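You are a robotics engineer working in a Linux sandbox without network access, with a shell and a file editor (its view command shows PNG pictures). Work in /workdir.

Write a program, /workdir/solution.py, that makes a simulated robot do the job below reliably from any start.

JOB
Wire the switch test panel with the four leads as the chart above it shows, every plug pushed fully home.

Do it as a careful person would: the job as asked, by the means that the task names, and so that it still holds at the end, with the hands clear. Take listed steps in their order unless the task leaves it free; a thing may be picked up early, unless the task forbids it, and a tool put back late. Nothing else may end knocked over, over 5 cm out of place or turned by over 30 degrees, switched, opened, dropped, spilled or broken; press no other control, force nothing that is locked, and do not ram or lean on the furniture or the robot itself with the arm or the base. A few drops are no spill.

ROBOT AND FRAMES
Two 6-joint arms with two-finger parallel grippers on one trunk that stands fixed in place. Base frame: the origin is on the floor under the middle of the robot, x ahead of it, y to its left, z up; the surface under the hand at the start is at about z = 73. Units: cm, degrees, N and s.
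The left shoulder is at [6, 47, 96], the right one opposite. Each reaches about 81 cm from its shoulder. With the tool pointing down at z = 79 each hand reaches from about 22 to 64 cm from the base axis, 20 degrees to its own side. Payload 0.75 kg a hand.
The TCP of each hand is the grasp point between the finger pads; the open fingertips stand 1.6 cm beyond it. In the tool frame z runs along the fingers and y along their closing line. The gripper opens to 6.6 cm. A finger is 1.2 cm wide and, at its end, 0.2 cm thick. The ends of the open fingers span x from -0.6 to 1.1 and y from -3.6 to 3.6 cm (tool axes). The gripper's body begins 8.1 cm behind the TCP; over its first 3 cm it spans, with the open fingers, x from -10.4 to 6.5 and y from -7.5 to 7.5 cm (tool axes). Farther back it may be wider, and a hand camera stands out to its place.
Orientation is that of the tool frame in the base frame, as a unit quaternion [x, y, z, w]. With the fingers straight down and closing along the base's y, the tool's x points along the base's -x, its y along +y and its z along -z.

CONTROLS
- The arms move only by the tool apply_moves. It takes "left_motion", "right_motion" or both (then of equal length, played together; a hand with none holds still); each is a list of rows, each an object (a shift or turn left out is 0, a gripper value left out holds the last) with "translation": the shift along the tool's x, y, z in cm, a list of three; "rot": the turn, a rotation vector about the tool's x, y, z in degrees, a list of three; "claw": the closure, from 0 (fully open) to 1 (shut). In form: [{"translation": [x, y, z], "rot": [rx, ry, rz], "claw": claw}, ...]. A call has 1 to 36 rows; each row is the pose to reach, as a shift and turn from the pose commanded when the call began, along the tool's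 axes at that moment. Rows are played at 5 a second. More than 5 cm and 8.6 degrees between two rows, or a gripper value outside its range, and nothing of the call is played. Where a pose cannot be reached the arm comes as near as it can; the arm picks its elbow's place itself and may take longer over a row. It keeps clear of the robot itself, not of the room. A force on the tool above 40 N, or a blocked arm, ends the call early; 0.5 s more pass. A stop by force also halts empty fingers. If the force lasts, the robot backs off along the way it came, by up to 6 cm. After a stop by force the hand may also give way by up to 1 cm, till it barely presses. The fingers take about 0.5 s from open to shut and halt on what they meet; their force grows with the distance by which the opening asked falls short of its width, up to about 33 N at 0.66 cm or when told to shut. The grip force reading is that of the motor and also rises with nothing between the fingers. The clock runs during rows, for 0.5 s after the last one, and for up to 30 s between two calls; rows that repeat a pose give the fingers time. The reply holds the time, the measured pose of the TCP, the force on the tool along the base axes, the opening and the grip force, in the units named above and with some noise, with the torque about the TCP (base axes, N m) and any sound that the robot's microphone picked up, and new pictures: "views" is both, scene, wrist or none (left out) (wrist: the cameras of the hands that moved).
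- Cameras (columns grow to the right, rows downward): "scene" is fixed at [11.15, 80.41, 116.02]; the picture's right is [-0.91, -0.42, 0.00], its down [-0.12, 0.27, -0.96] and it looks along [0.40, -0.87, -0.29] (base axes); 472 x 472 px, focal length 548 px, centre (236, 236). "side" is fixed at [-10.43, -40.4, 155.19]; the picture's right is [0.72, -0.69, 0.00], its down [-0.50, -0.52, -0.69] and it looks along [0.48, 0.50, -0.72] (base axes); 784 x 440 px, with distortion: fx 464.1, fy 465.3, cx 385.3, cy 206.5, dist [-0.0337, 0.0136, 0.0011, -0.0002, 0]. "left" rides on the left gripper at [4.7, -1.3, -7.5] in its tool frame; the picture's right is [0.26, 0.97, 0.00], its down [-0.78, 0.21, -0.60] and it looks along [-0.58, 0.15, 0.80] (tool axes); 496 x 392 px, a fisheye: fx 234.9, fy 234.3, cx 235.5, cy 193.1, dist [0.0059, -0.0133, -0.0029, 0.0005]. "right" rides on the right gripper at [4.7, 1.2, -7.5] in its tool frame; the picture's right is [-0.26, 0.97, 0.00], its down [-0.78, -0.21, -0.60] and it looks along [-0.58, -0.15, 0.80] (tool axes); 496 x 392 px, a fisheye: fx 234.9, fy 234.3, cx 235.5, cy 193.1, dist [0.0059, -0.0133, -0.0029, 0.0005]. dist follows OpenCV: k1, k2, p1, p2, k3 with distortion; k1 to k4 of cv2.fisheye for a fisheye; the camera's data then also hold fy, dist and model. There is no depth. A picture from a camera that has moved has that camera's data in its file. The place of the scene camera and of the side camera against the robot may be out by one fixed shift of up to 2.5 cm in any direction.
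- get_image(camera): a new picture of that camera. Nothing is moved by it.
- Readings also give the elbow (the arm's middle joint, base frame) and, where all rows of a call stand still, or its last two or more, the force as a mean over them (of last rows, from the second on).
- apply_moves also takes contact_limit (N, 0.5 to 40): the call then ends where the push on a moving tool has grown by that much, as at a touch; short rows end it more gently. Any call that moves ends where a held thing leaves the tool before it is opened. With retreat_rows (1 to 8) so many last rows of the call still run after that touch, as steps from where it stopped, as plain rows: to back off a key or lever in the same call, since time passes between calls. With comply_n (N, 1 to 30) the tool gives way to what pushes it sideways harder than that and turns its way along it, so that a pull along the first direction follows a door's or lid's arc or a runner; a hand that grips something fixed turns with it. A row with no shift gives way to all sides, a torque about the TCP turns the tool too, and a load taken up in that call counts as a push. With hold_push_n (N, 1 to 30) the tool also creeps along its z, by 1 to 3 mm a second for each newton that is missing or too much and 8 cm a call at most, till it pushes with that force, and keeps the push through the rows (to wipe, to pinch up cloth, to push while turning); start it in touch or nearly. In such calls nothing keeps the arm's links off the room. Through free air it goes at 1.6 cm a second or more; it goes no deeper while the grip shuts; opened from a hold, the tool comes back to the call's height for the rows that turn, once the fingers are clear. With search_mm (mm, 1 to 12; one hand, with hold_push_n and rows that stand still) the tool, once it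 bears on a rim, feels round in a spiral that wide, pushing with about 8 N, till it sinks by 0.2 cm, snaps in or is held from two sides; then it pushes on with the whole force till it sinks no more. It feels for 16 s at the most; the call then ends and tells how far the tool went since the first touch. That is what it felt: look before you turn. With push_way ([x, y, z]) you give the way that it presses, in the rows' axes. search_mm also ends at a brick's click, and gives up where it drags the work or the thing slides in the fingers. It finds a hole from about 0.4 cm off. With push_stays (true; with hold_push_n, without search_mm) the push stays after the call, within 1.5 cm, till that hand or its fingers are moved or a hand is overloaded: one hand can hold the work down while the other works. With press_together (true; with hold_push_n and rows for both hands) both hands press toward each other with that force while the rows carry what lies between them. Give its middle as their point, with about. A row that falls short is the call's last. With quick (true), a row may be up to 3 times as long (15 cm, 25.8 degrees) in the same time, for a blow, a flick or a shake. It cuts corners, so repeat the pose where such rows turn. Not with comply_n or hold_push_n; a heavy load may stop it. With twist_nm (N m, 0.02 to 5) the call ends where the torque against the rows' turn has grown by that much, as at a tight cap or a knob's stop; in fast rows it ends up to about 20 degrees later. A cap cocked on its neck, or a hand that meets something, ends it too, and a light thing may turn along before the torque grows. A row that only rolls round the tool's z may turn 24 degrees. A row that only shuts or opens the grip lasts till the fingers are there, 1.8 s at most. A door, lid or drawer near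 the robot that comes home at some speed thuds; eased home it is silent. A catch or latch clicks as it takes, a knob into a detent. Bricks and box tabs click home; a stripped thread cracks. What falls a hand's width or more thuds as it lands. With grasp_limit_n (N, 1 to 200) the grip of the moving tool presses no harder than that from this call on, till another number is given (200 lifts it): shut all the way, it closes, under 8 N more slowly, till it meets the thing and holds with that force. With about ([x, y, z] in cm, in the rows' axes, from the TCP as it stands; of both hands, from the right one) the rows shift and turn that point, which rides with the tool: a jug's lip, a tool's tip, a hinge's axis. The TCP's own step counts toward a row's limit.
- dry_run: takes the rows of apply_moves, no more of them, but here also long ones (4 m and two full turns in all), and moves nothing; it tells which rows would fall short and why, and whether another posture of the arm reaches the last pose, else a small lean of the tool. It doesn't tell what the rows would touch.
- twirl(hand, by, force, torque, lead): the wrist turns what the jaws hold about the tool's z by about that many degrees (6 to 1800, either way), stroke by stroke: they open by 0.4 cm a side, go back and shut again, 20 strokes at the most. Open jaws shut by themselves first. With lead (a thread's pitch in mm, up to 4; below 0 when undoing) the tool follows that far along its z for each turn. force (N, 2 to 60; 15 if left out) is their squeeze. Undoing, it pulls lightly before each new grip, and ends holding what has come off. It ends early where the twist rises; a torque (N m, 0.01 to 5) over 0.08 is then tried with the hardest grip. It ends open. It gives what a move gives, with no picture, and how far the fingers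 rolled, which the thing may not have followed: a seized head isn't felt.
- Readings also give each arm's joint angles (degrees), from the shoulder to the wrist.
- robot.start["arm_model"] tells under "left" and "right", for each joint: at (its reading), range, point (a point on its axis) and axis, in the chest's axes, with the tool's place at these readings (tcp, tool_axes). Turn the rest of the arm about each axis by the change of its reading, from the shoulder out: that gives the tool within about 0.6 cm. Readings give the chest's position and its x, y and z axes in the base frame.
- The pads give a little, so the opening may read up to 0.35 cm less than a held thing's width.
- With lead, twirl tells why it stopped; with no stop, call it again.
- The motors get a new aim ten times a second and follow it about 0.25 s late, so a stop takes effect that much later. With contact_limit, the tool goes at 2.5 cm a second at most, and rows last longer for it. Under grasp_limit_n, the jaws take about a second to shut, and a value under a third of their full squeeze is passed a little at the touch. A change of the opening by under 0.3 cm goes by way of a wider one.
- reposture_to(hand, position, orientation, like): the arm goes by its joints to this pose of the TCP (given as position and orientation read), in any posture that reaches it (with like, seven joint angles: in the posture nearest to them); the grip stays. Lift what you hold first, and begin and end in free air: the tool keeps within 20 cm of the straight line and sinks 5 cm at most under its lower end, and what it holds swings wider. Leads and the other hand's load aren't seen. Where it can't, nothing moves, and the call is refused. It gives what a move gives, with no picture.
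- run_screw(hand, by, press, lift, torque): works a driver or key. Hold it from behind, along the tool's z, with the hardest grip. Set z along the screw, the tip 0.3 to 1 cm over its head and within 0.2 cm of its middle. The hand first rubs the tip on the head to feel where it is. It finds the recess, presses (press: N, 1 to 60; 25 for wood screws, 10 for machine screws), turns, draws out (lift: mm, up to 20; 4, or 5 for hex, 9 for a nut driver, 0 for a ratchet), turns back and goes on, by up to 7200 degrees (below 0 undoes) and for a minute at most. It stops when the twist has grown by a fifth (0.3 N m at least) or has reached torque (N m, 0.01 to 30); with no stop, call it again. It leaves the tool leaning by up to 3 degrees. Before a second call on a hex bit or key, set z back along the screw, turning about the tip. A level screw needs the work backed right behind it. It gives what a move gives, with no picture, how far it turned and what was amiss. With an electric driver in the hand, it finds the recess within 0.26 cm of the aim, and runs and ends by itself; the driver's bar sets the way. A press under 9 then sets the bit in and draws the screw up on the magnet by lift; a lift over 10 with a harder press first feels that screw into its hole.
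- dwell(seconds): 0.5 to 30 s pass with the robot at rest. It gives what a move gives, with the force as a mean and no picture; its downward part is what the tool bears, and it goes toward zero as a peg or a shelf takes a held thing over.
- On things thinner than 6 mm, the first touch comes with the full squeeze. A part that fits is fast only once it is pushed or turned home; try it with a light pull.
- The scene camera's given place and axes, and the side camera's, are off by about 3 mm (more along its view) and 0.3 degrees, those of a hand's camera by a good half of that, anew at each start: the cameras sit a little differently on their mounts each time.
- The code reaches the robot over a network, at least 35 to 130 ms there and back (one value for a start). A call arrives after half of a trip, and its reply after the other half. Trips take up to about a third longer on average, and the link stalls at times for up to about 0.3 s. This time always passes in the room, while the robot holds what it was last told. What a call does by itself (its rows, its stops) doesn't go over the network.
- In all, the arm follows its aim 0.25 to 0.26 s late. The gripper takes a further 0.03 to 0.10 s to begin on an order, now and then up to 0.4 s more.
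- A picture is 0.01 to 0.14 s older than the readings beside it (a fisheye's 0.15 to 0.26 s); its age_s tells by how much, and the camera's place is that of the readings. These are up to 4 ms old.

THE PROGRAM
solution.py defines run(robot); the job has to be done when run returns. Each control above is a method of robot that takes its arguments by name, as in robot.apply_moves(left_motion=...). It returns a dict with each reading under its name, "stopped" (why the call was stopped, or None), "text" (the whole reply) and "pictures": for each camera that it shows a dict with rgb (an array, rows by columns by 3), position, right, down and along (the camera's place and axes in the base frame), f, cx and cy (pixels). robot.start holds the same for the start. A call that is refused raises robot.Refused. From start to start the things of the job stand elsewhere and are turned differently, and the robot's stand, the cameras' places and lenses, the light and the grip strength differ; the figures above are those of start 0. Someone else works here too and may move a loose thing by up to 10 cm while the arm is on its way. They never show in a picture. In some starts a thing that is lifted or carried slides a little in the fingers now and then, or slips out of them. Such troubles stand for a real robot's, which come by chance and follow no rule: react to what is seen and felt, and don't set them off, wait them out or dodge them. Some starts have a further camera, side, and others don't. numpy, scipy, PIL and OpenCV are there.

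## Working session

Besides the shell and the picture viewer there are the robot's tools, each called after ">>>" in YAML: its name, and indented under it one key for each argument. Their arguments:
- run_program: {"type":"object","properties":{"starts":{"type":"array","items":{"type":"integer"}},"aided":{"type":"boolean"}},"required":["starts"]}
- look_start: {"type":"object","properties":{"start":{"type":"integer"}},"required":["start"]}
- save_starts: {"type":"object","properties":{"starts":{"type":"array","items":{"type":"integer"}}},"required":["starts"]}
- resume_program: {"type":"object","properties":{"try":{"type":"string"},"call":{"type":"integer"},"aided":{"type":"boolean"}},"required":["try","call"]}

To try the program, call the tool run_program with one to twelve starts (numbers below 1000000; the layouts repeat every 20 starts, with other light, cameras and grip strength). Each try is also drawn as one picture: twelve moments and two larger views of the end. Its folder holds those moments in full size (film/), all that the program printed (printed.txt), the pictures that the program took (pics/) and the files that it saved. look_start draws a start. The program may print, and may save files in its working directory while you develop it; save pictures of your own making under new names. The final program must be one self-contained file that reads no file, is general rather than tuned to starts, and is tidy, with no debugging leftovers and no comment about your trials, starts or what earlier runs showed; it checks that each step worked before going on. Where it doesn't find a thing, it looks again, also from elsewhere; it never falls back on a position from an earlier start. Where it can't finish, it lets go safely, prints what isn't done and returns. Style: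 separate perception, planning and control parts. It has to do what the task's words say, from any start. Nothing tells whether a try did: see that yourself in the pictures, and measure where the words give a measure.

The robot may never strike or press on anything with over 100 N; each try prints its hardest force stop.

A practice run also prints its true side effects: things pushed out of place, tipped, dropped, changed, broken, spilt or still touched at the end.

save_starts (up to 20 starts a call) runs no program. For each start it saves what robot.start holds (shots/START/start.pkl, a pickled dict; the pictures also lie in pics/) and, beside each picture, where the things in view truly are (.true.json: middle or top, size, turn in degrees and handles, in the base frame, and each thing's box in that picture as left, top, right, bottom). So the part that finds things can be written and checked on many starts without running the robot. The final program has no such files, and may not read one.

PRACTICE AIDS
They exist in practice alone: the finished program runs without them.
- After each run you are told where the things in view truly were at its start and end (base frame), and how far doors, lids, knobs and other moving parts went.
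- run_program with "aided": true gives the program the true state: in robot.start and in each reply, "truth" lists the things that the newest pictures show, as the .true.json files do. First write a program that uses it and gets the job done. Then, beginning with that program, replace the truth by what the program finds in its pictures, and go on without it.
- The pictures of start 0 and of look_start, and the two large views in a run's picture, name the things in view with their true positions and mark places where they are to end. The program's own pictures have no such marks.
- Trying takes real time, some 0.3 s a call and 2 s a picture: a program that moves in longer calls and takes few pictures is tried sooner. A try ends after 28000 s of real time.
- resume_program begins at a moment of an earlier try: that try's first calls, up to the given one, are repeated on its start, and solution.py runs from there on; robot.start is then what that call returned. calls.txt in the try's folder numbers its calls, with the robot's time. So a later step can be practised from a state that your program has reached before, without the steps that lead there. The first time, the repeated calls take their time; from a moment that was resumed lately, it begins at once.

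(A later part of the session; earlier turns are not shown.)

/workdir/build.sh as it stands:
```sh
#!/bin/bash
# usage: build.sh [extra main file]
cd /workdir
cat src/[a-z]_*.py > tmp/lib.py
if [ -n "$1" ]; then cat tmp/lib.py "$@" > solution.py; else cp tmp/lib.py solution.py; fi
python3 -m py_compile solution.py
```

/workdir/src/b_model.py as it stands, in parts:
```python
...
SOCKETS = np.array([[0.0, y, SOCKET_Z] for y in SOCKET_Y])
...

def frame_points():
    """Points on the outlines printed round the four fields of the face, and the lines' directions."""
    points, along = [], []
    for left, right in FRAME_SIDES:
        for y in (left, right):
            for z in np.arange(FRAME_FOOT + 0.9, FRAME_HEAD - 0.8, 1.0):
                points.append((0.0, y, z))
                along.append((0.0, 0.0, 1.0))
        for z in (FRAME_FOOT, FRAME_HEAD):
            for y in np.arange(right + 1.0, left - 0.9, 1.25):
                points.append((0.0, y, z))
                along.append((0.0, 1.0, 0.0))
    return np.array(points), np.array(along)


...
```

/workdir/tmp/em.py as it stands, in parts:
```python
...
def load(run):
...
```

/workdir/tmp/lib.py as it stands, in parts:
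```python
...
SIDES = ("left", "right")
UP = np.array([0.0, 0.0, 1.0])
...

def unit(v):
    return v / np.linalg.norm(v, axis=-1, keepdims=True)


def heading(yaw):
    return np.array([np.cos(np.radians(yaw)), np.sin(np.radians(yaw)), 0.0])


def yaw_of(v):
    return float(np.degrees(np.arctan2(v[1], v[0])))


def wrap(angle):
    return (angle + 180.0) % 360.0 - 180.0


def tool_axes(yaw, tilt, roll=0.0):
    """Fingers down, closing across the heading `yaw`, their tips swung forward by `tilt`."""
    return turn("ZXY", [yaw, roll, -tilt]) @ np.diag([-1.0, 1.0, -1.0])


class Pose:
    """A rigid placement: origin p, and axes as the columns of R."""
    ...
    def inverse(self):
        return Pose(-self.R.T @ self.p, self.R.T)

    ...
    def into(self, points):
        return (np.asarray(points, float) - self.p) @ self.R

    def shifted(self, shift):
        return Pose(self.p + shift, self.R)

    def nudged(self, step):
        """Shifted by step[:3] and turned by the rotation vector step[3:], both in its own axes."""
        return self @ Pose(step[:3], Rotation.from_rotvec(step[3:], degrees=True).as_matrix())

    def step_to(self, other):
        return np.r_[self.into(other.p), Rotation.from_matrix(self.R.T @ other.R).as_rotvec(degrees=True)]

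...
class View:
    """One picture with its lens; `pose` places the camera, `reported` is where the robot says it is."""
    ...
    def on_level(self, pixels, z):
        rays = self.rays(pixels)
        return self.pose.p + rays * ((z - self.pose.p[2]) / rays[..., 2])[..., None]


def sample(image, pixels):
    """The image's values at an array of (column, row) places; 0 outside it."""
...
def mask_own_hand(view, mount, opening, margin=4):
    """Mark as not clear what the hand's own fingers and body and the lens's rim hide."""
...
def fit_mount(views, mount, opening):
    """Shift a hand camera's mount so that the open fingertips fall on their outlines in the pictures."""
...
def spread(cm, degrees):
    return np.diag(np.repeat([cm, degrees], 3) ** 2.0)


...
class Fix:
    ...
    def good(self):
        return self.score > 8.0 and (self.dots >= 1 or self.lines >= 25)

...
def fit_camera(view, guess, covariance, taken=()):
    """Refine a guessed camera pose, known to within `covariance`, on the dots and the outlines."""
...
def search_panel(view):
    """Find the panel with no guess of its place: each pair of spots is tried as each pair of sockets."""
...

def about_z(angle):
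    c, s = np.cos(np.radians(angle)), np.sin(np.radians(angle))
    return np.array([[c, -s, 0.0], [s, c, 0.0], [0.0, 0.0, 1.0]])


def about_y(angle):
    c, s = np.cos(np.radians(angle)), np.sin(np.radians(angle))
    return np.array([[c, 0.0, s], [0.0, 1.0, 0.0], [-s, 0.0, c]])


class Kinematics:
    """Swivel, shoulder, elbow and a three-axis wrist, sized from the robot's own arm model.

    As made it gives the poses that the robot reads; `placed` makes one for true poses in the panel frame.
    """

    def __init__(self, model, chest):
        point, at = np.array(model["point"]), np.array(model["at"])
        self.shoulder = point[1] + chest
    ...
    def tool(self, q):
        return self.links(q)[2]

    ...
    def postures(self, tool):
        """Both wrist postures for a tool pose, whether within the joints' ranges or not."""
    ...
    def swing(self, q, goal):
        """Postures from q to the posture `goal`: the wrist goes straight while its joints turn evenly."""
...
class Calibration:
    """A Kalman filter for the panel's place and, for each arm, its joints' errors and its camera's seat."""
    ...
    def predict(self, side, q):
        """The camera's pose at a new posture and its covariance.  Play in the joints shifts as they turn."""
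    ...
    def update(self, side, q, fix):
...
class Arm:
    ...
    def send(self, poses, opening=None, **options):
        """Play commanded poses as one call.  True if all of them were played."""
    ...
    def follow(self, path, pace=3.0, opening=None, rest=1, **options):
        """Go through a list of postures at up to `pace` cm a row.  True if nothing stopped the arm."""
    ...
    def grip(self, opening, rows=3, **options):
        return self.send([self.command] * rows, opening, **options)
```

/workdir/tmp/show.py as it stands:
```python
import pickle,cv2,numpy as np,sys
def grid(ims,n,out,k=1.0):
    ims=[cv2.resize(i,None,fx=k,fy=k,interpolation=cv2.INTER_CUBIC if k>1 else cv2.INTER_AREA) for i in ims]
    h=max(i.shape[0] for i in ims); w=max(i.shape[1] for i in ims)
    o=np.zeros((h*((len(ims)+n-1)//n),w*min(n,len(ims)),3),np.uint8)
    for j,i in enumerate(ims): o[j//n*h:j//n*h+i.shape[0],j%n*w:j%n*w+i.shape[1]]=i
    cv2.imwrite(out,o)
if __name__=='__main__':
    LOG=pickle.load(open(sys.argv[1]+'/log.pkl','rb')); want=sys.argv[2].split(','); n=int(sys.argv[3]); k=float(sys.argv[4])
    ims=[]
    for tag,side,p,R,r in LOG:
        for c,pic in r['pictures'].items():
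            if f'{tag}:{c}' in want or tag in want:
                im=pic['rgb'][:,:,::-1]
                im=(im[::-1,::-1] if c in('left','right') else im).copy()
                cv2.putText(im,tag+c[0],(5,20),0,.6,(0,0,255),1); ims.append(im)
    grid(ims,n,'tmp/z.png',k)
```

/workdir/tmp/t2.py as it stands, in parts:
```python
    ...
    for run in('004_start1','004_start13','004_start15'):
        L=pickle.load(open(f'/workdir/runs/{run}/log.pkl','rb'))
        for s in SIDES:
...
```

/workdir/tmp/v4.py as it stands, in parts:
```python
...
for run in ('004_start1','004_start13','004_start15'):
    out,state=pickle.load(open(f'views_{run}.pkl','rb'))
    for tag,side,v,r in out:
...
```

```bash
cd /workdir && python3 - <<'E'
s=open('src/b_model.py').read()
s=s.replace('''def frame_points():''','''# Plug frame: origin at the middle of the body's front, x along the pin.
COLOURS = ("red", "yellow", "blue", "black")
PLUG_HALF, PLUG_LENGTH, PIN_LENGTH, NECK_LENGTH = 0.65, 3.0, 1.6, 1.0


def lathe(*sections):
    """Corners of a convex solid along x; each section is (x, half width, corner radius)."""
    angles = np.radians([quarter + within for quarter in (0, 90, 180, 270) for within in (1, 45, 89)])
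    around = np.column_stack([np.cos(angles), np.sin(angles)])
    return np.vstack([np.column_stack([np.full(len(angles), x), np.sign(around) * (half - radius) + radius * around])
                      for x, half, radius in sections])


PLUG_BODY = lathe((0.0, PLUG_HALF - 0.12, 0.15), (-0.15, PLUG_HALF, 0.27),
                  (0.15 - PLUG_LENGTH, PLUG_HALF, 0.27), (-PLUG_LENGTH, PLUG_HALF - 0.12, 0.15))
PLUG_NECK = lathe((-PLUG_LENGTH, 0.42, 0.42), (-PLUG_LENGTH - NECK_LENGTH, 0.27, 0.27))
PLUG_PIN = lathe((0.0, 0.22, 0.22), (PIN_LENGTH, 0.22, 0.22))
PLUG_TAIL = lathe((-PLUG_LENGTH - NECK_LENGTH + 0.15, 0.3, 0.3), (-PLUG_LENGTH - NECK_LENGTH - 1.5, 0.4, 0.4))
PLUG_MIDDLE = np.array([-PLUG_LENGTH / 2.0, 0.0, 0.0])


def frame_points():''')
open('src/b_model.py','w').write(s)
E
cat > src/d_plugs.py <<'E'
# ======================================================================================
# Perception: the plugs
# ======================================================================================

MAT_POINTS = np.array([(x, y, 0.0) for x in np.arange(-24.0, -0.9, 1.0) for y in np.arange(-32.0, 32.1, 1.0)])


def ramp(values, low, high):
    return np.clip((values - low) / (high - low), 0.0, 1.0)


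def mat_colour(view):
    """The mat's colour in this picture, which stands for the light and the camera's cast; None if unseen."""
    pixels = view.pixels(MAT_POINTS)
    seen = sample(view.clear, pixels) > 0.99
    return np.median(sample(view.image, pixels[seen]), axis=0) if seen.sum() > 20 else None


def colour_maps(view, mat):
    """For each lead's colour, how much each pixel looks like it (0 to 1)."""
    light = cv2.GaussianBlur(view.image, (0, 0), 0.5) / mat.astype(np.float32) + 0.03
    total = light.sum(axis=2)
    red, green, blue = np.moveaxis(light / total[..., None], 2, 0)
    maps = {"red": ramp(red - green, 0.1, 0.42) * ramp(green - blue, 0.17, 0.1),
            "yellow": ramp(green - blue, 0.07, 0.2) * ramp(red - green, 0.34, 0.24),
            "blue": ramp(blue - red, 0.03, 0.17)}
    small = np.where(view.clear > 0.0, np.clip(total * 40.0, 0.0, 255.0), 110.0).astype(np.uint8)[::4, ::4]
    around = cv2.resize(cv2.medianBlur(small, 21), total.shape[::-1]) / 40.0 + 0.05
    maps["black"] = ramp(total / np.minimum(around, 3.6), 0.8, 0.42) * ramp(sum(maps.values()), 0.7, 0.2)
    return {colour: image.astype(np.float32) for colour, image in maps.items()}


def plug_outline(view, plug):
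    """Points of the plug frame on the outline of body and neck, their pixels and outward normals."""
    solids = (PLUG_BODY, PLUG_NECK, PLUG_TAIL, PLUG_PIN)
    corners = [view.pixels(plug.out(solid)) for solid in solids]
    hulls = [cv2.convexHull(c.astype(np.float32), returnPoints=False).ravel() for c in corners]
    rims = [c[hull] for c, hull in zip(corners, hulls)]
    edges = [np.roll(rim, -1, axis=0) - rim for rim in rims]
    outward = [unit(edge + 1e-9)[:, ::-1] * [1.0, -1.0] for edge in edges]
    points, normals = [], []
    for index, count in ((0, 48), (1, 14)):
        ends = np.r_[0.0, np.cumsum(np.linalg.norm(edges[index], axis=1))]
        places = np.interp((np.arange(count) + 0.5) / count * ends[-1], ends, np.arange(len(ends)))
        first, share = places.astype(int), (places % 1.0)[:, None]
        rim = solids[index][hulls[index]]
        found = rim[first] * (1.0 - share) + np.roll(rim, -1, axis=0)[first] * share
        pixels, free = view.pixels(plug.out(found)), np.ones(count, bool)
        for other in set(range(len(solids))) - {index}:
            free &= ((pixels[:, None] - rims[other]) * outward[other]).sum(axis=2).max(axis=1) > 0.5
        points.append(found[free])
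        normals.append(outward[index][first[free]])
    points = np.vstack(points)
    return points, view.pixels(plug.out(points)), np.vstack(normals)


def pixels_per_cm(view, point):
    return view.focal[0] / np.linalg.norm(point - view.pose.p)


def likeness(view, image, plug, shifts):
    """How well the plug's shape, moved by each of `shifts` (pixels), lies on a colour map."""
    _, pixels, normals = plug_outline(view, plug)
    margin = 0.8 + 0.15 * pixels_per_cm(view, plug.p)
    rim = pixels + shifts[:, None]
    inner, outer = rim - margin * normals, rim + margin * normals
    clear = sample(view.clear, inner) * sample(view.clear, outer)
    edge = (clear * (sample(image, inner) - sample(image, outer))).sum(axis=1) / (0.7 * clear.sum(axis=1) + 0.3 * len(pixels))
    line = view.pixels(plug.out(np.outer([-0.5, -1.1, -1.8, -2.5, -3.3, -3.8, -4.3], [1.0, 0.0, 0.0]))) + shifts[:, None]
    clear = sample(view.clear, line)
    return 0.65 * edge + 0.35 * (clear * sample(image, line) + 0.5 * (1.0 - clear)).mean(axis=1)


def shift_grid(reach, count):
    steps = np.linspace(-reach, reach, count)
    return np.array(list(itertools.product(steps, steps)))


def lying_plug(middle, yaw):
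    return Pose(middle - about_z(yaw) @ PLUG_MIDDLE, about_z(yaw))


@dataclass
class Sighting:
    """A plug's pose, its covariance in the plug's own axes, and how well the picture bears it out."""
    pose: Pose
    covariance: np.ndarray
    score: float = 0.0
    share: float = 0.0

    @property
    def middle(self):
        return self.pose.out(PLUG_MIDDLE)

    @property
    def yaw(self):
        return yaw_of(self.pose.R[:, 0])


def fit_plug(view, image, guess, covariance, reaches=(0.45, 0.3, 0.2, 0.15)):
    """Refine a guessed plug pose, known to within `covariance`, on the edges of its colour map."""
    prior, step, scale = np.linalg.inv(covariance), np.zeros(6), pixels_per_cm(view, guess.p)
    for reach in reaches:
        points, pixels, normals = plug_outline(view, guess.nudged(step))
        half = int(2.0 * max(reach * scale, 1.5)) + 4
        offsets = np.arange(-half, half + 1) / 2.0
        strip = pixels[:, None] + offsets[:, None] * normals[:, None]
        profile, clear = sample(image, strip), sample(view.clear, strip) > 0.99
        fall = (profile[:, :-6] - profile[:, 6:]) * (clear[:, :-6] & clear[:, 6:])
        best = 1 + np.argmax(fall[:, 1:-1] / (1.0 + 0.5 * (offsets[4:-4] / offsets[-4]) ** 2), axis=1)
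        rows = np.arange(len(best))
        window = np.clip(best[:, None] + np.arange(-1, 7), 0, 2 * half - 1)
        drop = np.maximum(-np.diff(profile, axis=1) * (clear[:, 1:] & clear[:, :-1]), 0.0)[rows[:, None], window] + 1e-6
        edge = pixels + ((drop * (offsets[window] + 0.25)).sum(axis=1) / drop.sum(axis=1))[:, None] * normals
        strength = ramp(fall[rows, best], 0.15, 0.55)
        tolerance = 0.4 + 0.2 * reach * scale
        for _ in range(4):
            errors = np.array([((view.pixels(guess.nudged(step + 1e-3 * e).out(points)) - edge) * normals).sum(axis=1)
                               for e in np.vstack([np.zeros(6), np.eye(6)])])
            error, slope = errors[0], (errors[1:] - errors[0]).T / 1e-3
            agreement = strength / (1.0 + (error / tolerance) ** 2)
            weight = agreement / (1.5 * tolerance) ** 2
            information = slope.T @ (weight[:, None] * slope) + prior
            step = step - np.linalg.solve(information, slope.T @ (weight * error) + prior @ step)
    seen = clear[:, half - 3] & clear[:, half + 3]
    return Sighting(guess.nudged(step), np.linalg.inv(information), agreement[seen].sum() / max(seen.sum(), 8), seen.mean())


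def lying_spread(slide, yaw):
    """How a plug on the mat may differ from a guess: along and across the mat, and a little off it."""
    return np.diag([slide, slide, 0.12, 3.0, 3.0, yaw]) ** 2


def plug_at(view, image, middle):
    """The lying plug that best explains a blob of colour."""
    centre, shifts = view.pixels(middle), shift_grid(1.0 * pixels_per_cm(view, middle), 9)
    trials = [(likeness(view, image, lying_plug(middle, yaw), shifts), yaw) for yaw in range(0, 360, 15)]
    scores, yaw = max(trials, key=lambda trial: trial[0].max())
    guess = lying_plug(view.on_level(centre + shifts[np.argmax(scores)], middle[2]), yaw)
    sighting = fit_plug(view, image, guess, lying_spread(0.6, 15.0))
    sighting.score = float(likeness(view, image, sighting.pose, np.zeros((1, 2)))[0])
    return sighting


PLAN_CELL = 0.2
PLAN = np.stack(np.meshgrid(np.arange(-42.0, -0.3, PLAN_CELL), np.arange(-48.0, 48.0, PLAN_CELL), [PLUG_HALF],
                            indexing="ij"), axis=-1)[:, :, 0]


def find_plugs(view, image, most=5):
    """All plugs of one colour map that lie on the bench in front of the panel, the likeliest first."""
    pixels = view.pixels(PLAN)
    near = np.linalg.norm(PLAN - view.pose.p, axis=-1) < min(48.0, 3.2 * view.pose.p[2])
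    plan = sample(image * view.clear, pixels) * near
    blobs = cv2.GaussianBlur(plan, (0, 0), 0.45 / PLAN_CELL) - cv2.GaussianBlur(plan, (0, 0), 2.0 / PLAN_CELL)
    blobs = cv2.GaussianBlur(blobs, (0, 0), 0.3 / PLAN_CELL)
    rows, columns = np.nonzero((blobs == ndimage.maximum_filter(blobs, int(2.2 / PLAN_CELL))) & (blobs > 0.27))
    order = np.argsort(-blobs[rows, columns])[:most]
    found = []
    for sighting in sorted((plug_at(view, image, middle) for middle in PLAN[rows, columns][order]), key=lambda s: -s.score):
        if sighting.score > 0.45 and all(np.linalg.norm(sighting.middle - other.middle) > 1.2 for other in found):
            found.append(sighting)
    return found


E
python3 - <<'E'
s=open('/workdir/src/f_kinematics.py').read()
i=s.index('def about_z'); j=s.index('class Kinematics')
blk=s[i:j]; s=s[:i]+s[j:]
open('/workdir/src/f_kinematics.py','w').write(s)
a=open('/workdir/src/a_geometry.py').read()
a=a.replace('def unit(v):',blk+'def unit(v):')
open('/workdir/src/a_geometry.py','w').write(a)
E
./build.sh; cd tmp; cat > p1.py <<'E'
import pickle,sys,time
from lib import *
from show import grid
np.set_printoptions(precision=2,suppress=True,linewidth=200)
run=sys.argv[1]
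out,state=pickle.load(open(f'views_{run}.pkl','rb'))
T=Pose(state[:3],about_z(state[3]))
truth=[t for t in pickle.load(open(f'/workdir/runs/{run}/log.pkl','rb'))[0][4]['truth'] if 'plug' in t['name']]
ims=[]; R=[]
for tag,side,v,r in out:
    if tag[0] not in 'shp': continue
    t0=time.time(); maps=colour_maps(v,mat_colour(v)); im=cv2.resize(v.rgb[:,:,::-1],None,fx=2,fy=2,interpolation=cv2.INTER_CUBIC)
    for c in COLOURS:
        for s in find_plugs(v,maps[c]):
            tt=[t for t in truth if t['name'].startswith(c)]
            mid=T.out(s.pose.out([-1.2,0,0])); t=min(tt,key=lambda t:np.linalg.norm(mid-t['centre']))
            e=mid-t['centre']; ey=wrap(s.yaw+state[3]-t['yaw']-90)
            R.append((tag,side,c,truth.index(t),s,e,ey,np.linalg.norm(v.pose.p-s.middle)))
            for p in plug_outline(v,s.pose)[1]: cv2.circle(im,tuple((p*2+.5).round().astype(int)),1,(0,255,0),-1)
    ims.append(im[::-1,::-1][300:].copy())
print(time.time()-t0)
for k in range(len(truth)):
    rr=[r for r in R if r[3]==k]; ok=[r for r in rr if np.linalg.norm(r[5])<2 and abs(r[6])<30]
    E=np.array([np.r_[r[5],r[6],r[4].score] for r in ok])
    print(truth[k]['name'],len(ok),'mean',E.mean(0),'sd',E.std(0),'minscore',E[:,4].min().round(2))
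    for r in rr:
        if not any(r is o for o in ok): print('    BAD',r[:3],r[4].middle,round(r[6]),round(r[4].score,2),round(r[4].share,2),round(r[7]))
grid(ims[:8],2,'z.png',0.9)
E
for r in 13 15 1; do python3 p1.py 004_start$r; done
```

```text
0.4285612106323242
red plug 16 mean [ 0.04  0.08 -0.09  1.17  0.95] sd [0.09 0.14 0.03 0.99 0.05] minscore 0.81
red plug 12 mean [ 0.02  0.14 -0.06  0.69  0.98] sd [0.07 0.1  0.03 0.63 0.02] minscore 0.93
    BAD ('p red plug', 'right', 'red') [-15.71  -6.37   0.58] -179 0.95 1.0 16
yellow plug 17 mean [-0.26  0.07 -0.09 -0.37  0.95] sd [0.06 0.06 0.04 2.75 0.07] minscore 0.67
yellow plug 17 mean [-0.18  0.12 -0.07  0.01  0.96] sd [0.07 0.08 0.04 2.47 0.05] minscore 0.79
    BAD ('h yellow plug', 'left', 'yellow') [-14.18  17.26   0.7 ] -178 0.88 1.0 21
    BAD ('p yellow plug', 'left', 'yellow') [-14.25  17.18   0.63] -179 0.94 1.0 15
blue plug 13 mean [ 0.05  0.19 -0.06  0.33  0.93] sd [0.09 0.09 0.04 2.15 0.11] minscore 0.59
    BAD ('p red plug', 'left', 'blue') [ -3.98 -11.05   0.56] -179 0.99 0.97 27
    BAD ('s1', 'right', 'blue') [-17.12  -7.92   0.61] -165 0.47 1.0 24
blue plug 13 mean [ 0.04  0.17 -0.05  1.41  0.9 ] sd [0.14 0.09 0.04 2.03 0.11] minscore 0.65
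    BAD ('h red plug', 'left', 'blue') [-18.36 -14.25   0.61] -158 0.49 0.34 23
black plug 15 mean [-0.42  0.08 -0.05  1.44  0.84] sd [0.23 0.26 0.05 3.15 0.1 ] minscore 0.57
    BAD ('s3', 'left', 'black') [-39.57  45.29   0.66] -111 0.54 1.0 41
    BAD ('p black plug', 'left', 'black') [-7.93 14.46  0.68] -177 0.77 1.0 13
black plug 10 mean [-0.23  0.14 -0.07  0.37  0.87] sd [0.13 0.15 0.04 1.52 0.06] minscore 0.72
    BAD ('h red plug', 'left', 'black') [-5.26  8.29  0.66] -178 0.72 0.57 28
    BAD ('p red plug', 'left', 'black') [-7.17  7.83  0.54] 170 0.63 0.55 22
    BAD ('h yellow plug', 'left', 'black') [-3.89  8.15  0.64] 95 0.54 0.31 31
    BAD ('p black plug', 'left', 'black') [-5.47  8.08  0.71] -178 0.68 1.0 13
    BAD ('p black plug', 'left', 'black') [-11.9    5.1    0.62] -166 0.5 0.43 9
    BAD ('s0', 'right', 'black') [-11.17 -43.88   0.66] -78 0.73 1.0 48
    BAD ('s0', 'right', 'black') [-11.04 -36.25   0.66] 42 0.64 1.0 43
    BAD ('s0', 'right', 'black') [-23.61 -35.38   0.67] 161 0.6 0.82 38
    BAD ('s1', 'right', 'black') [-17.95 -35.38   0.67] 161 0.61 0.79 34
    BAD ('s1', 'right', 'black') [-14.53 -35.36   0.64] -19 0.6 1.0 35
    BAD ('s2', 'right', 'black') [ -9.07 -35.38   0.64] -18 0.62 1.0 47
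    BAD ('s2', 'right', 'black') [-30.67 -35.37   0.65] 160 0.62 0.75 44
    BAD ('s2', 'right', 'black') [-24.36 -35.44   0.65] 164 0.62 1.0 44
    BAD ('s2', 'right', 'black') [-24.46 -38.67   0.61] 52 0.6 1.0 46
    BAD ('s3', 'right', 'black') [ -5.07 -35.45   0.67] 161 0.66 0.64 40
    BAD ('s3', 'right', 'black') [-13.3  -35.51   0.67] 162 0.64 0.81 36
    BAD ('s3', 'right', 'black') [-33.3  -47.67   0.67] 88 0.62 0.5 41
    BAD ('s3', 'right', 'black') [-34.31 -45.58   0.67] 105 0.51 0.5 40
    BAD ('h red plug', 'right', 'black') [-5.45  8.12  0.63] -178 0.75 1.0 31
    BAD ('h red plug', 'right', 'black') [-15.31 -35.31   0.65] -23 0.5 0.83 38
    BAD ('h red plug', 'right', 'black') [-12.47 -40.45   0.71] -100 0.45 1.0 43
    BAD ('p red plug', 'right', 'black') [-7.47  7.19  0.61] -169 0.64 0.76 26
    BAD ('h blue plug', 'right', 'black') [-11.67 -35.18   0.66] 165 0.61 0.86 34
    BAD ('h blue plug', 'right', 'black') [-5.09  7.73  0.65] -177 0.6 0.37 24
    BAD ('h blue plug', 'right', 'black') [ -7.11 -34.93   0.62] -32 0.69 1.0 29
    BAD ('h blue plug', 'right', 'black') [-15.01 -35.26   0.65] 163 0.6 0.8 27
    BAD ('h blue plug', 'right', 'black') [-14.45 -44.07   0.65] -106 0.58 0.52 35
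    BAD ('h blue plug', 'right', 'black') [-14.57 -42.06   0.62] -110 0.54 0.59 33
0.738924503326416
red plug 15 mean [-0.6  -0.44 -0.09 -1.76  0.93] sd [0.07 0.09 0.04 2.6  0.1 ] minscore 0.58
    BAD ('p red plug', 'right', 'red') [-8.21 -6.02  0.56] -179 0.9 1.0 16
    BAD ('p blue plug', 'right', 'red') [-8.19 -6.05  0.51] -178 0.95 1.0 27
red plug 13 mean [-0.67 -0.38 -0.19 -3.17  0.95] sd [0.05 0.05 0.03 1.8  0.04] minscore 0.85
    BAD ('p black plug', 'left', 'red') [ -6.35 -12.55   0.67] -131 0.52 0.32 27
    BAD ('p red plug', 'right', 'red') [ -5.41 -12.2    0.54] 180 0.94 1.0 14
yellow plug 11 mean [-0.09 -0.34 -0.09 -0.22  0.96] sd [0.06 0.04 0.03 1.25 0.05] minscore 0.85
    BAD ('p yellow plug', 'left', 'yellow') [-15.29  25.27   0.56] -180 0.97 1.0 15
yellow plug 11 mean [-0.13 -0.3  -0.09 -0.57  0.96] sd [0.06 0.07 0.04 0.85 0.06] minscore 0.81
    BAD ('p yellow plug', 'left', 'yellow') [-18.92  19.47   0.57] -180 0.95 1.0 15
blue plug 12 mean [-0.51 -0.32 -0.17  0.2   0.86] sd [0.04 0.08 0.03 3.43 0.16] minscore 0.51
    BAD ('s2', 'left', 'blue') [-28.17 -10.4    0.65] -170 0.51 0.4 36
blue plug 9 mean [-0.61 -0.29 -0.04  0.27  0.92] sd [0.05 0.06 0.05 0.97 0.11] minscore 0.63
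    BAD ('p blue plug', 'right', 'blue') [-20.25 -16.94   0.64] 180 0.93 1.0 14
black plug 19 mean [-0.44 -0.7  -0.02 -0.72  0.78] sd [0.14 0.29 0.03 4.05 0.1 ] minscore 0.54
    BAD ('s3', 'left', 'black') [-32.79  34.41   0.65] -154 0.49 0.48 34
    BAD ('h yellow plug', 'left', 'black') [-13.11   7.79   0.65] 94 0.52 0.21 29
    BAD ('p yellow plug', 'left', 'black') [-14.01   8.76   0.6 ] -179 0.79 0.62 24
    BAD ('h black plug', 'left', 'black') [-20.75   9.1    0.63] -169 0.48 0.51 17
    BAD ('h black plug', 'left', 'black') [-17.     8.52   0.67] -174 0.56 1.0 20
    BAD ('h red plug', 'right', 'black') [ 0.52 29.68  0.67] -63 0.73 0.59 47
    BAD ('p blue plug', 'right', 'black') [-14.32   6.98   0.61] -132 0.62 0.51 30
black plug 18 mean [-0.54 -0.65 -0.02 -2.66  0.8 ] sd [0.17 0.32 0.04 4.95 0.12] minscore 0.56
    BAD ('h yellow plug', 'left', 'black') [-21.08 -11.92   0.67] 65 0.72 0.58 46
    BAD ('h yellow plug', 'left', 'black') [-24.68 -18.98   0.65] 50 0.75 0.53 47
    BAD ('h black plug', 'left', 'black') [ -1.68 -28.17   0.65] 81 0.76 0.62 48
    BAD ('p black plug', 'left', 'black') [-14.98   2.07   0.62] -180 0.89 1.0 16
    BAD ('h black plug', 'left', 'black') [ -1.66 -35.39   0.65] 72 0.73 0.59 49
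    BAD ('p black plug', 'left', 'black') [-15.4    1.97   0.74] -179 0.81 1.0 15
    BAD ('s0', 'right', 'black') [-10.03 -42.87   0.67] -87 0.7 1.0 47
    BAD ('s0', 'right', 'black') [-25.02 -42.61   0.62] -79 0.67 0.56 42
    BAD ('s0', 'right', 'black') [ -9.6  -36.27   0.68] 87 0.65 1.0 43
    BAD ('s1', 'right', 'black') [-12.55 -37.33   0.63] -86 0.68 1.0 36
    BAD ('s1', 'right', 'black') [-20.48 -35.27   0.66] -174 0.61 0.83 32
    BAD ('s2', 'right', 'black') [-36.5  -29.64   0.64] -81 0.66 1.0 41
    BAD ('s2', 'right', 'black') [-13.24 -35.46   0.66] -176 0.65 1.0 45
    BAD ('s2', 'right', 'black') [-10.39 -40.71   0.68] -59 0.59 0.71 49
    BAD ('s3', 'right', 'black') [-37.94 -48.43   0.66] 113 0.72 0.5 43
    BAD ('s3', 'right', 'black') [-13.77 -35.53   0.67] -172 0.68 1.0 36
    BAD ('s3', 'right', 'black') [ -2.62 -42.05   0.63] -83 0.58 0.78 43
    BAD ('h blue plug', 'right', 'black') [-23.35 -35.32   0.65] -171 0.62 0.79 32
    BAD ('h blue plug', 'right', 'black') [-19.57 -47.67   0.65] 110 0.55 0.55 44
    BAD ('h blue plug', 'right', 'black') [-20.02 -46.31   0.67] 107 0.51 0.62 42
    BAD ('p blue plug', 'right', 'black') [-20.1  -35.4    0.64] 178 0.49 0.71 30
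    BAD ('p blue plug', 'right', 'black') [-18.44 -35.52   0.62] 4 0.48 1.0 31
    BAD ('h blue plug', 'right', 'black') [-24.57 -41.33   0.65] -75 0.61 0.54 31
    BAD ('h blue plug', 'right', 'black') [-25.25 -35.41   0.65] -172 0.59 0.91 26
    BAD ('h blue plug', 'right', 'black') [-17.3  -35.19   0.61] 99 0.55 1.0 29
    BAD ('p blue plug', 'right', 'black') [-22.41 -35.3    0.65] -173 0.52 0.74 23
0.7684791088104248
red plug 16 mean [-0.04 -0.13  0.32  1.29  0.92] sd [0.08 0.07 0.04 3.18 0.12] minscore 0.54
    BAD ('p red plug', 'right', 'red') [-13.15  -6.96   0.57] 180 0.95 1.0 15
red plug 16 mean [-0.07 -0.11  0.32 -0.01  0.96] sd [0.08 0.06 0.04 0.84 0.1 ] minscore 0.58
    BAD ('p blue plug', 'right', 'red') [-11.88 -13.66   0.58] -179 0.92 1.0 15/workdir/tmp/p1.py:25: RuntimeWarning: Mean of empty slice.
  print(truth[k]['name'],len(ok),'mean',E.mean(0),'sd',E.std(0),'minscore',E[:,4].min().round(2))
numpy/_core/_methods.py:144: RuntimeWarning: invalid value encountered in scalar divide
  ret = ret.dtype.type(ret / rcount)
numpy/_core/_methods.py:222: RuntimeWarning: Degrees of freedom <= 0 for slice
  ret = _var(a, axis=axis, dtype=dtype, out=out, ddof=ddof,
numpy/_core/_methods.py:180: RuntimeWarning: invalid value encountered in divide
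  arrmean = um.true_divide(arrmean, div, out=arrmean,
numpy/_core/_methods.py:214: RuntimeWarning: invalid value encountered in scalar divide
  ret = ret.dtype.type(ret / rcount)
Traceback (most recent call last):
  File "/workdir/tmp/p1.py", line 25, in <module>
    print(truth[k]['name'],len(ok),'mean',E.mean(0),'sd',E.std(0),'minscore',E[:,4].min().round(2))
                                                                             ~^^^^^
IndexError: too many indices for array: array is 1-dimensional, but 2 were indexed
```

View /workdir/tmp/z.png

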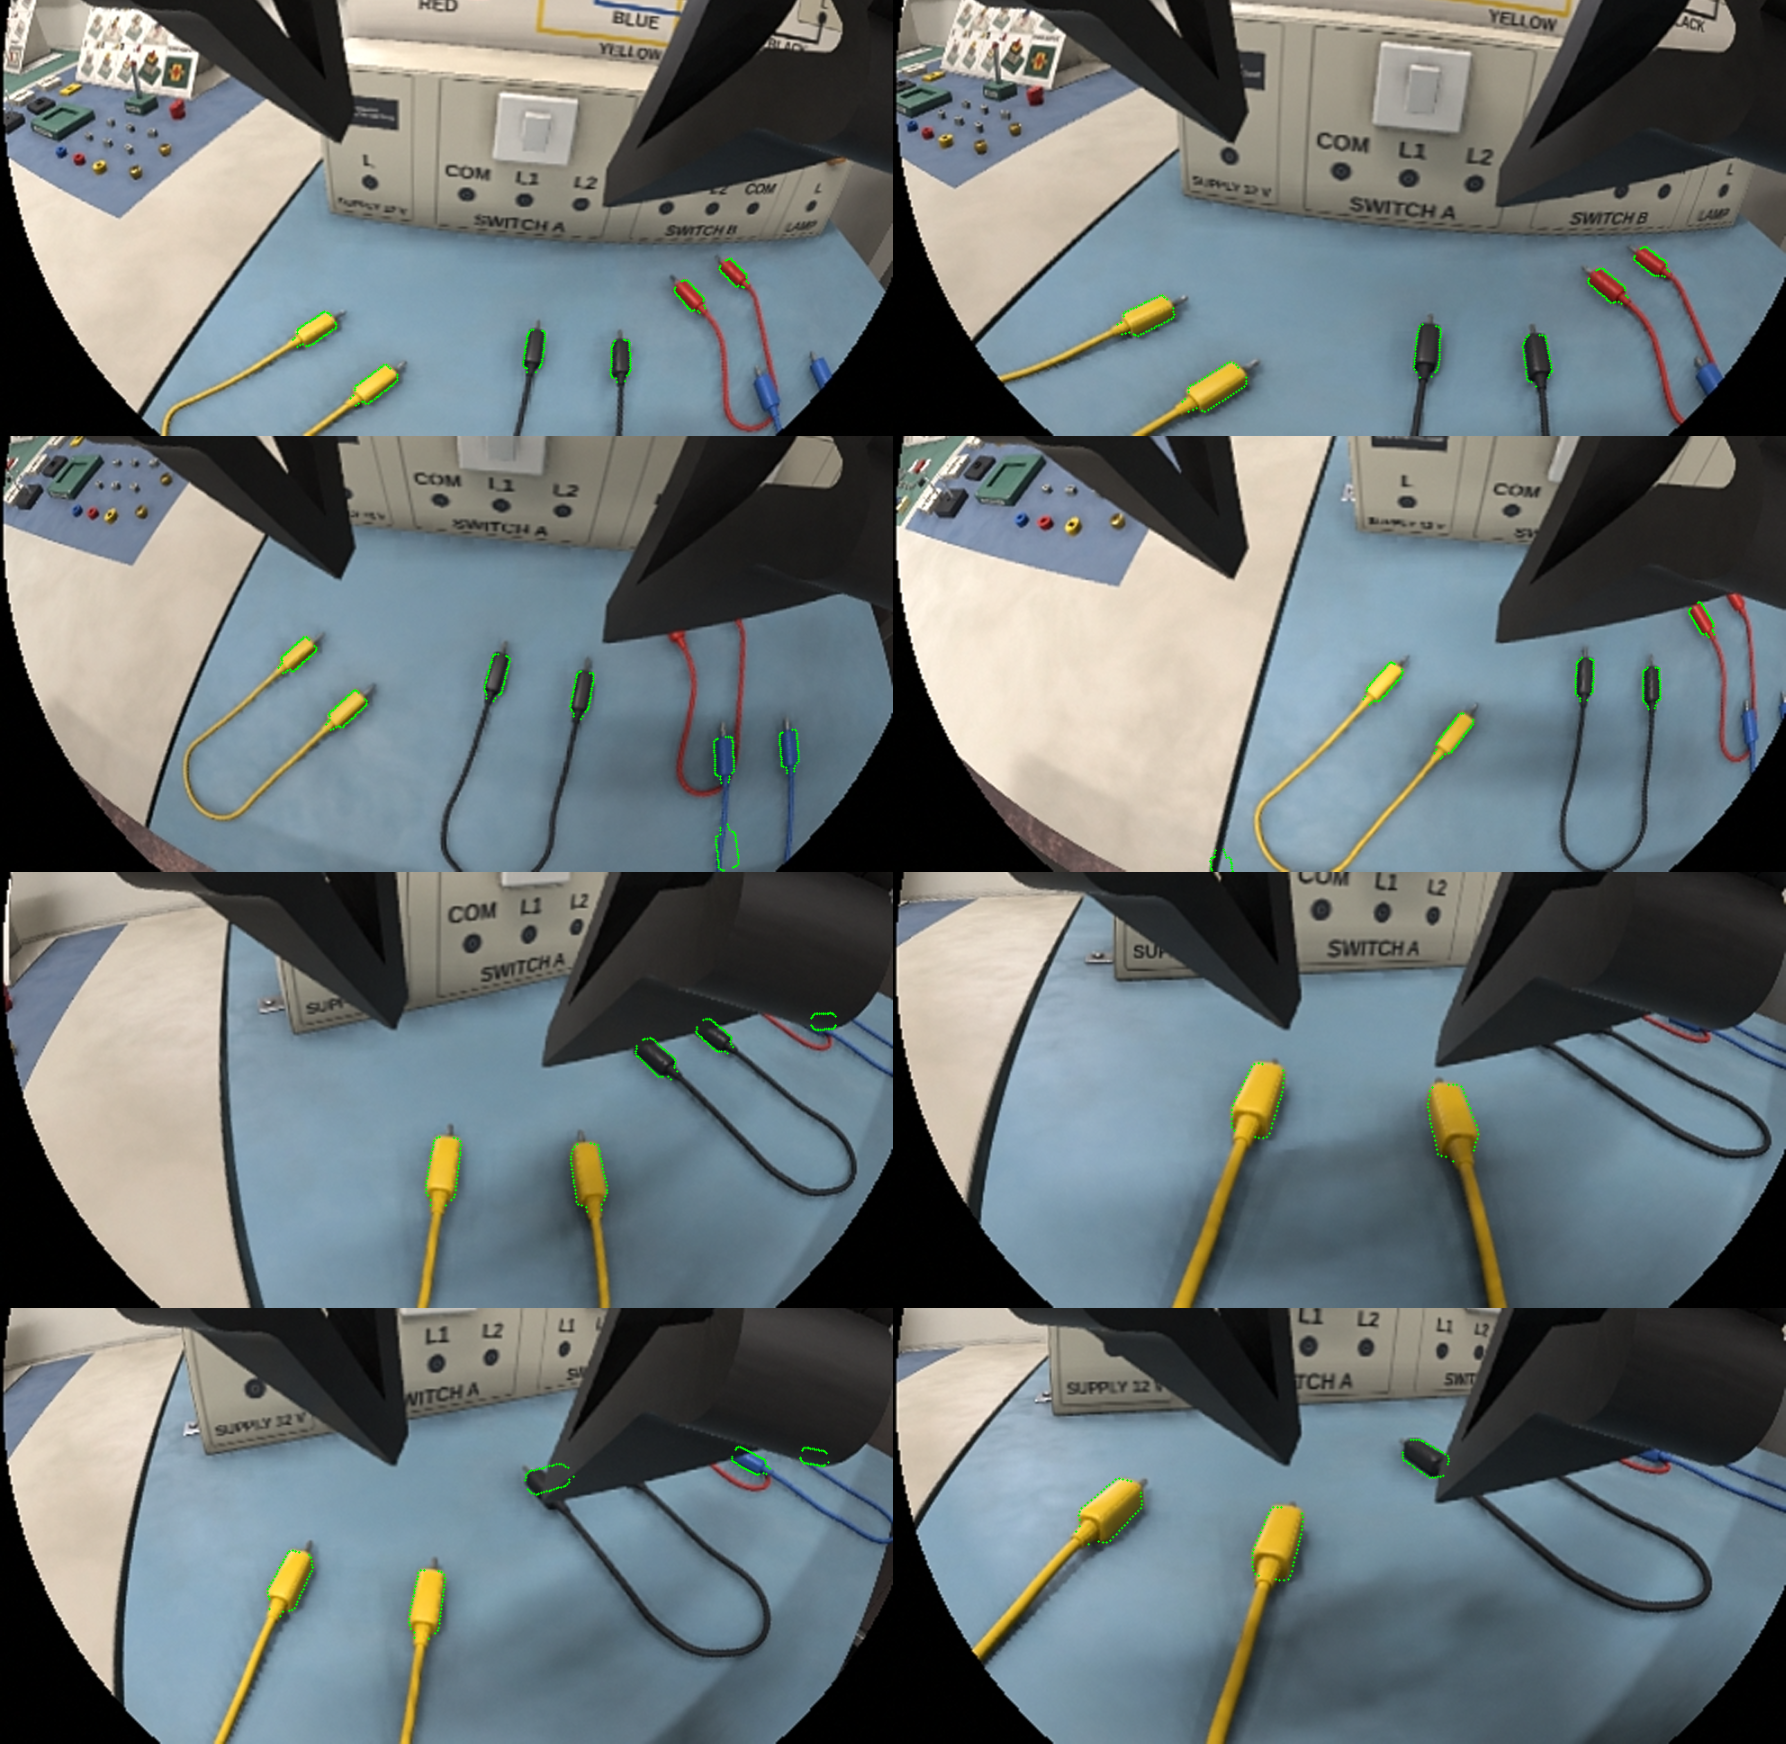

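```bash
cd /workdir && python3 - <<'E'
s=open('src/d_plugs.py').read()
old=s[s.index('def likeness'):s.index('def shift_grid')]
new='''def likeness(view, image, plug, shifts):
    """How well the plug's shape, moved by each of `shifts` (pixels), lies on a colour map."""
    points, pixels, normals = plug_outline(view, plug)
    margin = 0.8 + 0.15 * pixels_per_cm(view, plug.p)
    rim = pixels + shifts[:, None]
    inner, outer = rim - margin * normals, rim + margin * normals
    clear = sample(view.clear, inner) * sample(view.clear, outer)
    fall = clear * (sample(image, inner) - sample(image, outer))
    axis = np.diff(view.pixels(plug.out([(-PLUG_LENGTH, 0.0, 0.0), (0.0, 0.0, 0.0)])), axis=0)[0]
    left = normals @ [-axis[1], axis[0]] > 0.0
    flanks = [fall[:, half].sum(axis=1) / (0.7 * clear[:, half].sum(axis=1) + 0.3 * half.sum() + 1e-6)
              for half in (left, ~left)]

    def cover(xs, ys=(0.0,)):
        at = view.pixels(plug.out([[(x, y, 0.0) for y in ys] for x in xs])) + shifts[:, None, None]
        seen = sample(view.clear, at)
        return (seen * sample(image, at) + 0.4 * (1.0 - seen)).max(axis=2).mean(axis=1)

    core = cover([-0.5, -1.1, -1.8, -2.5, -3.3, -3.8])
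    cable = cover([-4.4, -4.9, -5.4, -5.9], [-0.4, -0.2, 0.0, 0.2, 0.4]) - cover([2.0, 2.4, 2.8], [-0.2, 0.0, 0.2])
    return 0.3 * np.minimum(*flanks) + 0.3 * np.mean(flanks, axis=0) + 0.25 * core + 0.15 * cable


'''
s=s.replace(old,new)
open('src/d_plugs.py','w').write(s)
E
cat > src/i_hand.py <<'E'
class Hand(Arm):
    """An arm with its camera.  Its poses are true ones in the panel frame, kept right by what it sees."""

    def __init__(self, robot, side, station):
        super().__init__(robot, side)
        self.station = station
        self.first_view = View(robot.start["pictures"][side])
        self.mount = self.tool.inverse() @ self.first_view.reported
        self.residual, self.mat, self.view, self.fix = Pose(), None, None, None

    def model(self):
        model = self.station.calibration.model(self.side)
        model.tip = model.tip @ self.residual @ self.mount.inverse()
        return model

    def pose(self):
        return self.model().tool(self.q)

    def picture(self):
        if self.side not in self.reply["pictures"] or self.view is not None and self.view.reply is self.reply:
            self.send([self.command], views="wrist")
        self.view = View(self.reply["pictures"][self.side])
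        self.view.reply = self.reply
        mask_own_hand(self.view, self.mount, self.opening)
        return self.view

    def look(self):
        """Take a picture, place it against the panel and bring the calibration up to date."""
        view, calibration = self.picture(), self.station.calibration
        guess, covariance = calibration.predict(self.side, self.q)
        self.fix = fit_camera(view, guess, 4.0 * covariance + spread(0.3, 0.7), self.station.taken)
        self.residual = Pose()
        if self.fix.good():
            calibration.update(self.side, self.q, self.fix)
            expected = calibration.model(self.side).tool(self.q)
            slack = spread(0.06, 0.15)
            step = slack @ np.linalg.solve(slack + self.fix.covariance, expected.step_to(self.fix.pose))
            self.residual = Pose().nudged(step)
        view.pose = self.pose() @ self.mount
        mat = mat_colour(view)
        self.mat = self.mat if mat is None else mat
        view.maps = colour_maps(view, self.mat)
        return view
E
cat > tmp/dev.py <<'E'


import pickle,time
np.set_printoptions(precision=2,suppress=True,linewidth=200)
LOG=[]; NOTES=open('notes.txt','w')
def note(*a): print('[%d]'%(len(LOG)-1),*a,file=NOTES,flush=True)
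class Spy:
    def __init__(s,robot): s._r=robot; s.start=robot.start; s.Refused=robot.Refused; s.tag='start'; LOG.append(('start','both',{},None,robot.start))
    def apply_moves(s,**kw):
        r=s._r.apply_moves(**kw); side='left' if 'left_motion' in kw else 'right'
        LOG.append([s.tag,side,kw,None,r])
        extra=[l for l in r['text'].split('\n') if not l.startswith(('left_','right_','chest','clock','left joints','right joints','stops so far'))]
        if extra: note('   ',extra)
        return r
    def __getattr__(s,name):
        def f(**kw):
            r=getattr(s._r,name)(**kw); LOG.append([s.tag,name,kw,None,r]); return r
        return f
def dump(): pickle.dump(LOG,open('log.pkl','wb'))
def rv(R): return Rotation.from_matrix(R).as_rotvec(degrees=True)
def run(robot):
    robot=Spy(robot)
    try: main(robot)
    finally: dump()
E
cat > tmp/e4base.py <<'E'
class Station:
    def __init__(self, robot):
        self.robot=robot; self.taken=set(); self.calibration=None
        self.hands={s:Hand(robot,s,self) for s in SIDES}
    def setup(self):
        fixes={}
        for s,sg in (('left',1),('right',-1)):
            h=self.hands[s]; h.follow(h.kinematics.line(h.q,Pose([30,sg*16,97],tool_axes(0,28))),rest=2,views='wrist')
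            v=h.picture(); h.mount,_=fit_mount([h.first_view,v],h.mount,6.6); mask_own_hand(v,h.mount,6.6)
            fixes[s]=search_panel(v)
        h=self.hands['left']
        self.calibration=Calibration({s:h.kinematics for s,h in self.hands.items()},{s:h.mount for s,h in self.hands.items()},h.view.reported@fixes['left'].pose.inverse())
        for s,h in self.hands.items(): self.calibration.predict(s,h.q); self.calibration.update(s,h.q,fixes[s])
def go(h,pose,tag,opening=None,look=True,**kw):
    h.robot.tag=tag; K=h.model(); path=K.line(h.q,pose)
    if path is None:
        c=[q for q in K.postures(pose) if K.slack(q)>5]
        if not c: note(tag,'unreachable'); return False
        path=K.swing(h.q,min(c,key=lambda q:np.abs(q-h.q).sum()))
    h.follow(path,opening=opening,rest=2,**({'views':'wrist'} if look else {}),**kw)
    if look: see(h)
    note(h.side,tag,pose.p,'err',h.pose().p-pose.p,rv(h.pose().R@pose.R.T),'F',h.force,'w',h.opening, (h.fix.dots,h.fix.lines,round(h.fix.score)) if look else '')
    return True
def see(h):
    v=h.look(); LOG[-1][3]=(v.pose.p,v.pose.R,h.mount.p,h.mount.R,h.mat); return v
def tr(h,colour):
    st=h.station.calibration.state; T=Pose(st[:3],about_z(st[3]))
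    return [(T.into(t['centre']).round(2),round(wrap(t['yaw']+90-st[3])),t['tilt']) for t in h.reply.get('truth',[]) if t['name']==colour+' plug']
GR=Pose([-2.5,0,1.3],tool_axes(0,40))
def track(h,colour,s,slide=0.6,yaw=8):
    n=fit_plug(h.view,h.view.maps[colour],s.pose,lying_spread(slide,yaw)); note('  plug',n.middle,round(n.yaw,1),rv(about_z(-n.yaw)@n.pose.R)[:2],round(n.score,2),round(n.share,2)); return n
def pick(h,colour,s):
    g=lambda: lying_plug(np.r_[s.middle[:2],0.65],s.yaw)@GR
    go(h,g().shifted(-3*heading(s.yaw)+8*UP),'hover',3.4); s=track(h,colour,s)
    go(h,g().shifted(-1*heading(s.yaw)+2.2*UP),'near',3.4); s=track(h,colour,s,0.3,4)
    go(h,g().shifted(0.3*UP),'at',3.4); s=track(h,colour,s,0.3,4)
    go(h,g(),'at2',3.4); s=track(h,colour,s,0.3,4)
    h.robot.tag='shut'; h.grip(0.0,views='wrist'); see(h); note('shut',h.opening,h.force,h.reply[h.side+'_gripper_force'])
    held=h.pose().inverse()@lying_plug(np.r_[s.middle[:2],0.65],s.yaw); note('held',held.p,rv(held.R))
    held.p[1]=0; pitch=np.degrees(np.arctan2(-held.R[2,0],held.R[0,0])); held.R=about_y(pitch)@np.diag([1,1,1.0]) if False else GR.inverse().R
    go(h,h.pose().shifted(5*UP),'lift')
    return held
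def inhand(h,colour,held):
    n=fit_plug(h.view,h.view.maps[colour],h.pose()@held,np.diag([.3,.08,.2,2,5,1.5])**2)
    new=h.pose().inverse()@n.pose; note('  inhand',held.step_to(new),np.sqrt(np.diag(n.covariance)),round(n.score,2),round(n.share,2),'tip',n.pose.out([1.6,0,0]),tr(h,colour)); return new
E
cat > tmp/e4.py <<'E'
def main(robot):
    S=Station(robot); S.setup(); L,R=S.hands['left'],S.hands['right']
    go(R,Pose([-24,-32,28],tool_axes(0,0)),'park')
    h=L; colour='yellow'
    go(h,Pose([-20,20,24],tool_axes(0,0)),'survey')
    for k in (2,4):
        ps=find_plugs(h.view,h.view.maps[colour]); note([(p.middle,p.yaw,p.score) for p in ps],tr(h,colour))
        ps=[p for p in ps if p.middle[0]<-3]
        s=min(ps,key=lambda p:p.middle[1]) if k==2 else max(ps,key=lambda p:p.score)
        if k==4: break
        held=pick(h,colour,s); inhand(h,colour,held)
        aim=lambda gap: Pose(SOCKETS[k]-[PIN_LENGTH+gap,0,0])@held.inverse()
        go(h,aim(5).shifted(2*UP),'front'); inhand(h,colour,held)
        go(h,aim(2),'pre'); inhand(h,colour,held)
        go(h,aim(0.6),'pre2'); inhand(h,colour,held)
        go(h,aim(0.3),'pre3'); inhand(h,colour,held)
        for gap in (-0.3,-0.9,-1.6,-2.0,-2.4):
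            go(h,aim(gap),'in',pace=0.5,contact_limit=25); inhand(h,colour,held)
        h.robot.tag='open'; h.grip(3.0,views='wrist'); see(h); inhand(h,colour,held)
        go(h,h.pose().shifted([-3,0,5]),'away'); note(tr(h,colour))
        go(h,Pose([-20,15,24],tool_axes(0,0)),'survey')
E
./build.sh tmp/dev.py tmp/e4base.py tmp/e4.py
```

```text
(no output)
```

>>> run_program:
  starts: [13]
  aided: true

```text
start 13: the program ran to its end; ended at 52 s after 22 calls; force stops 1, the hardest at 40 N; side effects: none; picture: runs/005_start13/film.png
truly, at the start (base frame, cm): red test lead middle [29.5, -0.6, 73.3]; red plug middle [39.9, 2.1, 73.6], turned -93.0 degrees; red plug middle [39.6, -4.4, 73.6], turned -93.0 degrees; yellow test lead middle [35.4, 28.2, 73.3]; yellow plug middle [45.4, 24.3, 73.6], turned -130.0 degrees; yellow plug middle [41.0, 19.0, 73.6], turned -130.0 degrees; blue test lead middle [40.7, -9.5, 73.3]; blue plug middle [51.5, -9.2, 73.6], turned -107.0 degrees; blue plug middle [49.5, -15.7, 73.6], turned -107.0 degrees; black test lead middle [39.6, 10.1, 73.3]; black plug middle [48.0, 16.8, 73.6], turned -70.0 degrees; black plug middle [50.3, 10.5, 73.6], turned -70.0 degrees
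truly, at the end (base frame, cm): red test lead middle [29.5, -0.6, 73.3]; red plug middle [39.9, 2.1, 73.6], turned -93.0 degrees; red plug middle [39.6, -4.4, 73.6], turned -93.0 degrees; yellow test lead middle [40.7, 14.1, 74.6]; yellow plug middle [46.2, 24.1, 73.7], turned -54.0 degrees; yellow plug middle [52.9, 11.9, 77.8], turned -89.0 degrees; blue test lead middle [40.7, -9.5, 73.3]; blue plug middle [51.5, -9.2, 73.6], turned -107.0 degrees; blue plug middle [49.5, -15.7, 73.6], turned -107.0 degrees; black test lead middle [39.6, 10.1, 73.3]; black plug middle [48.0, 16.8, 73.6], turned -70.0 degrees; black plug middle [50.3, 10.5, 73.6], turned -70.0 degrees
```

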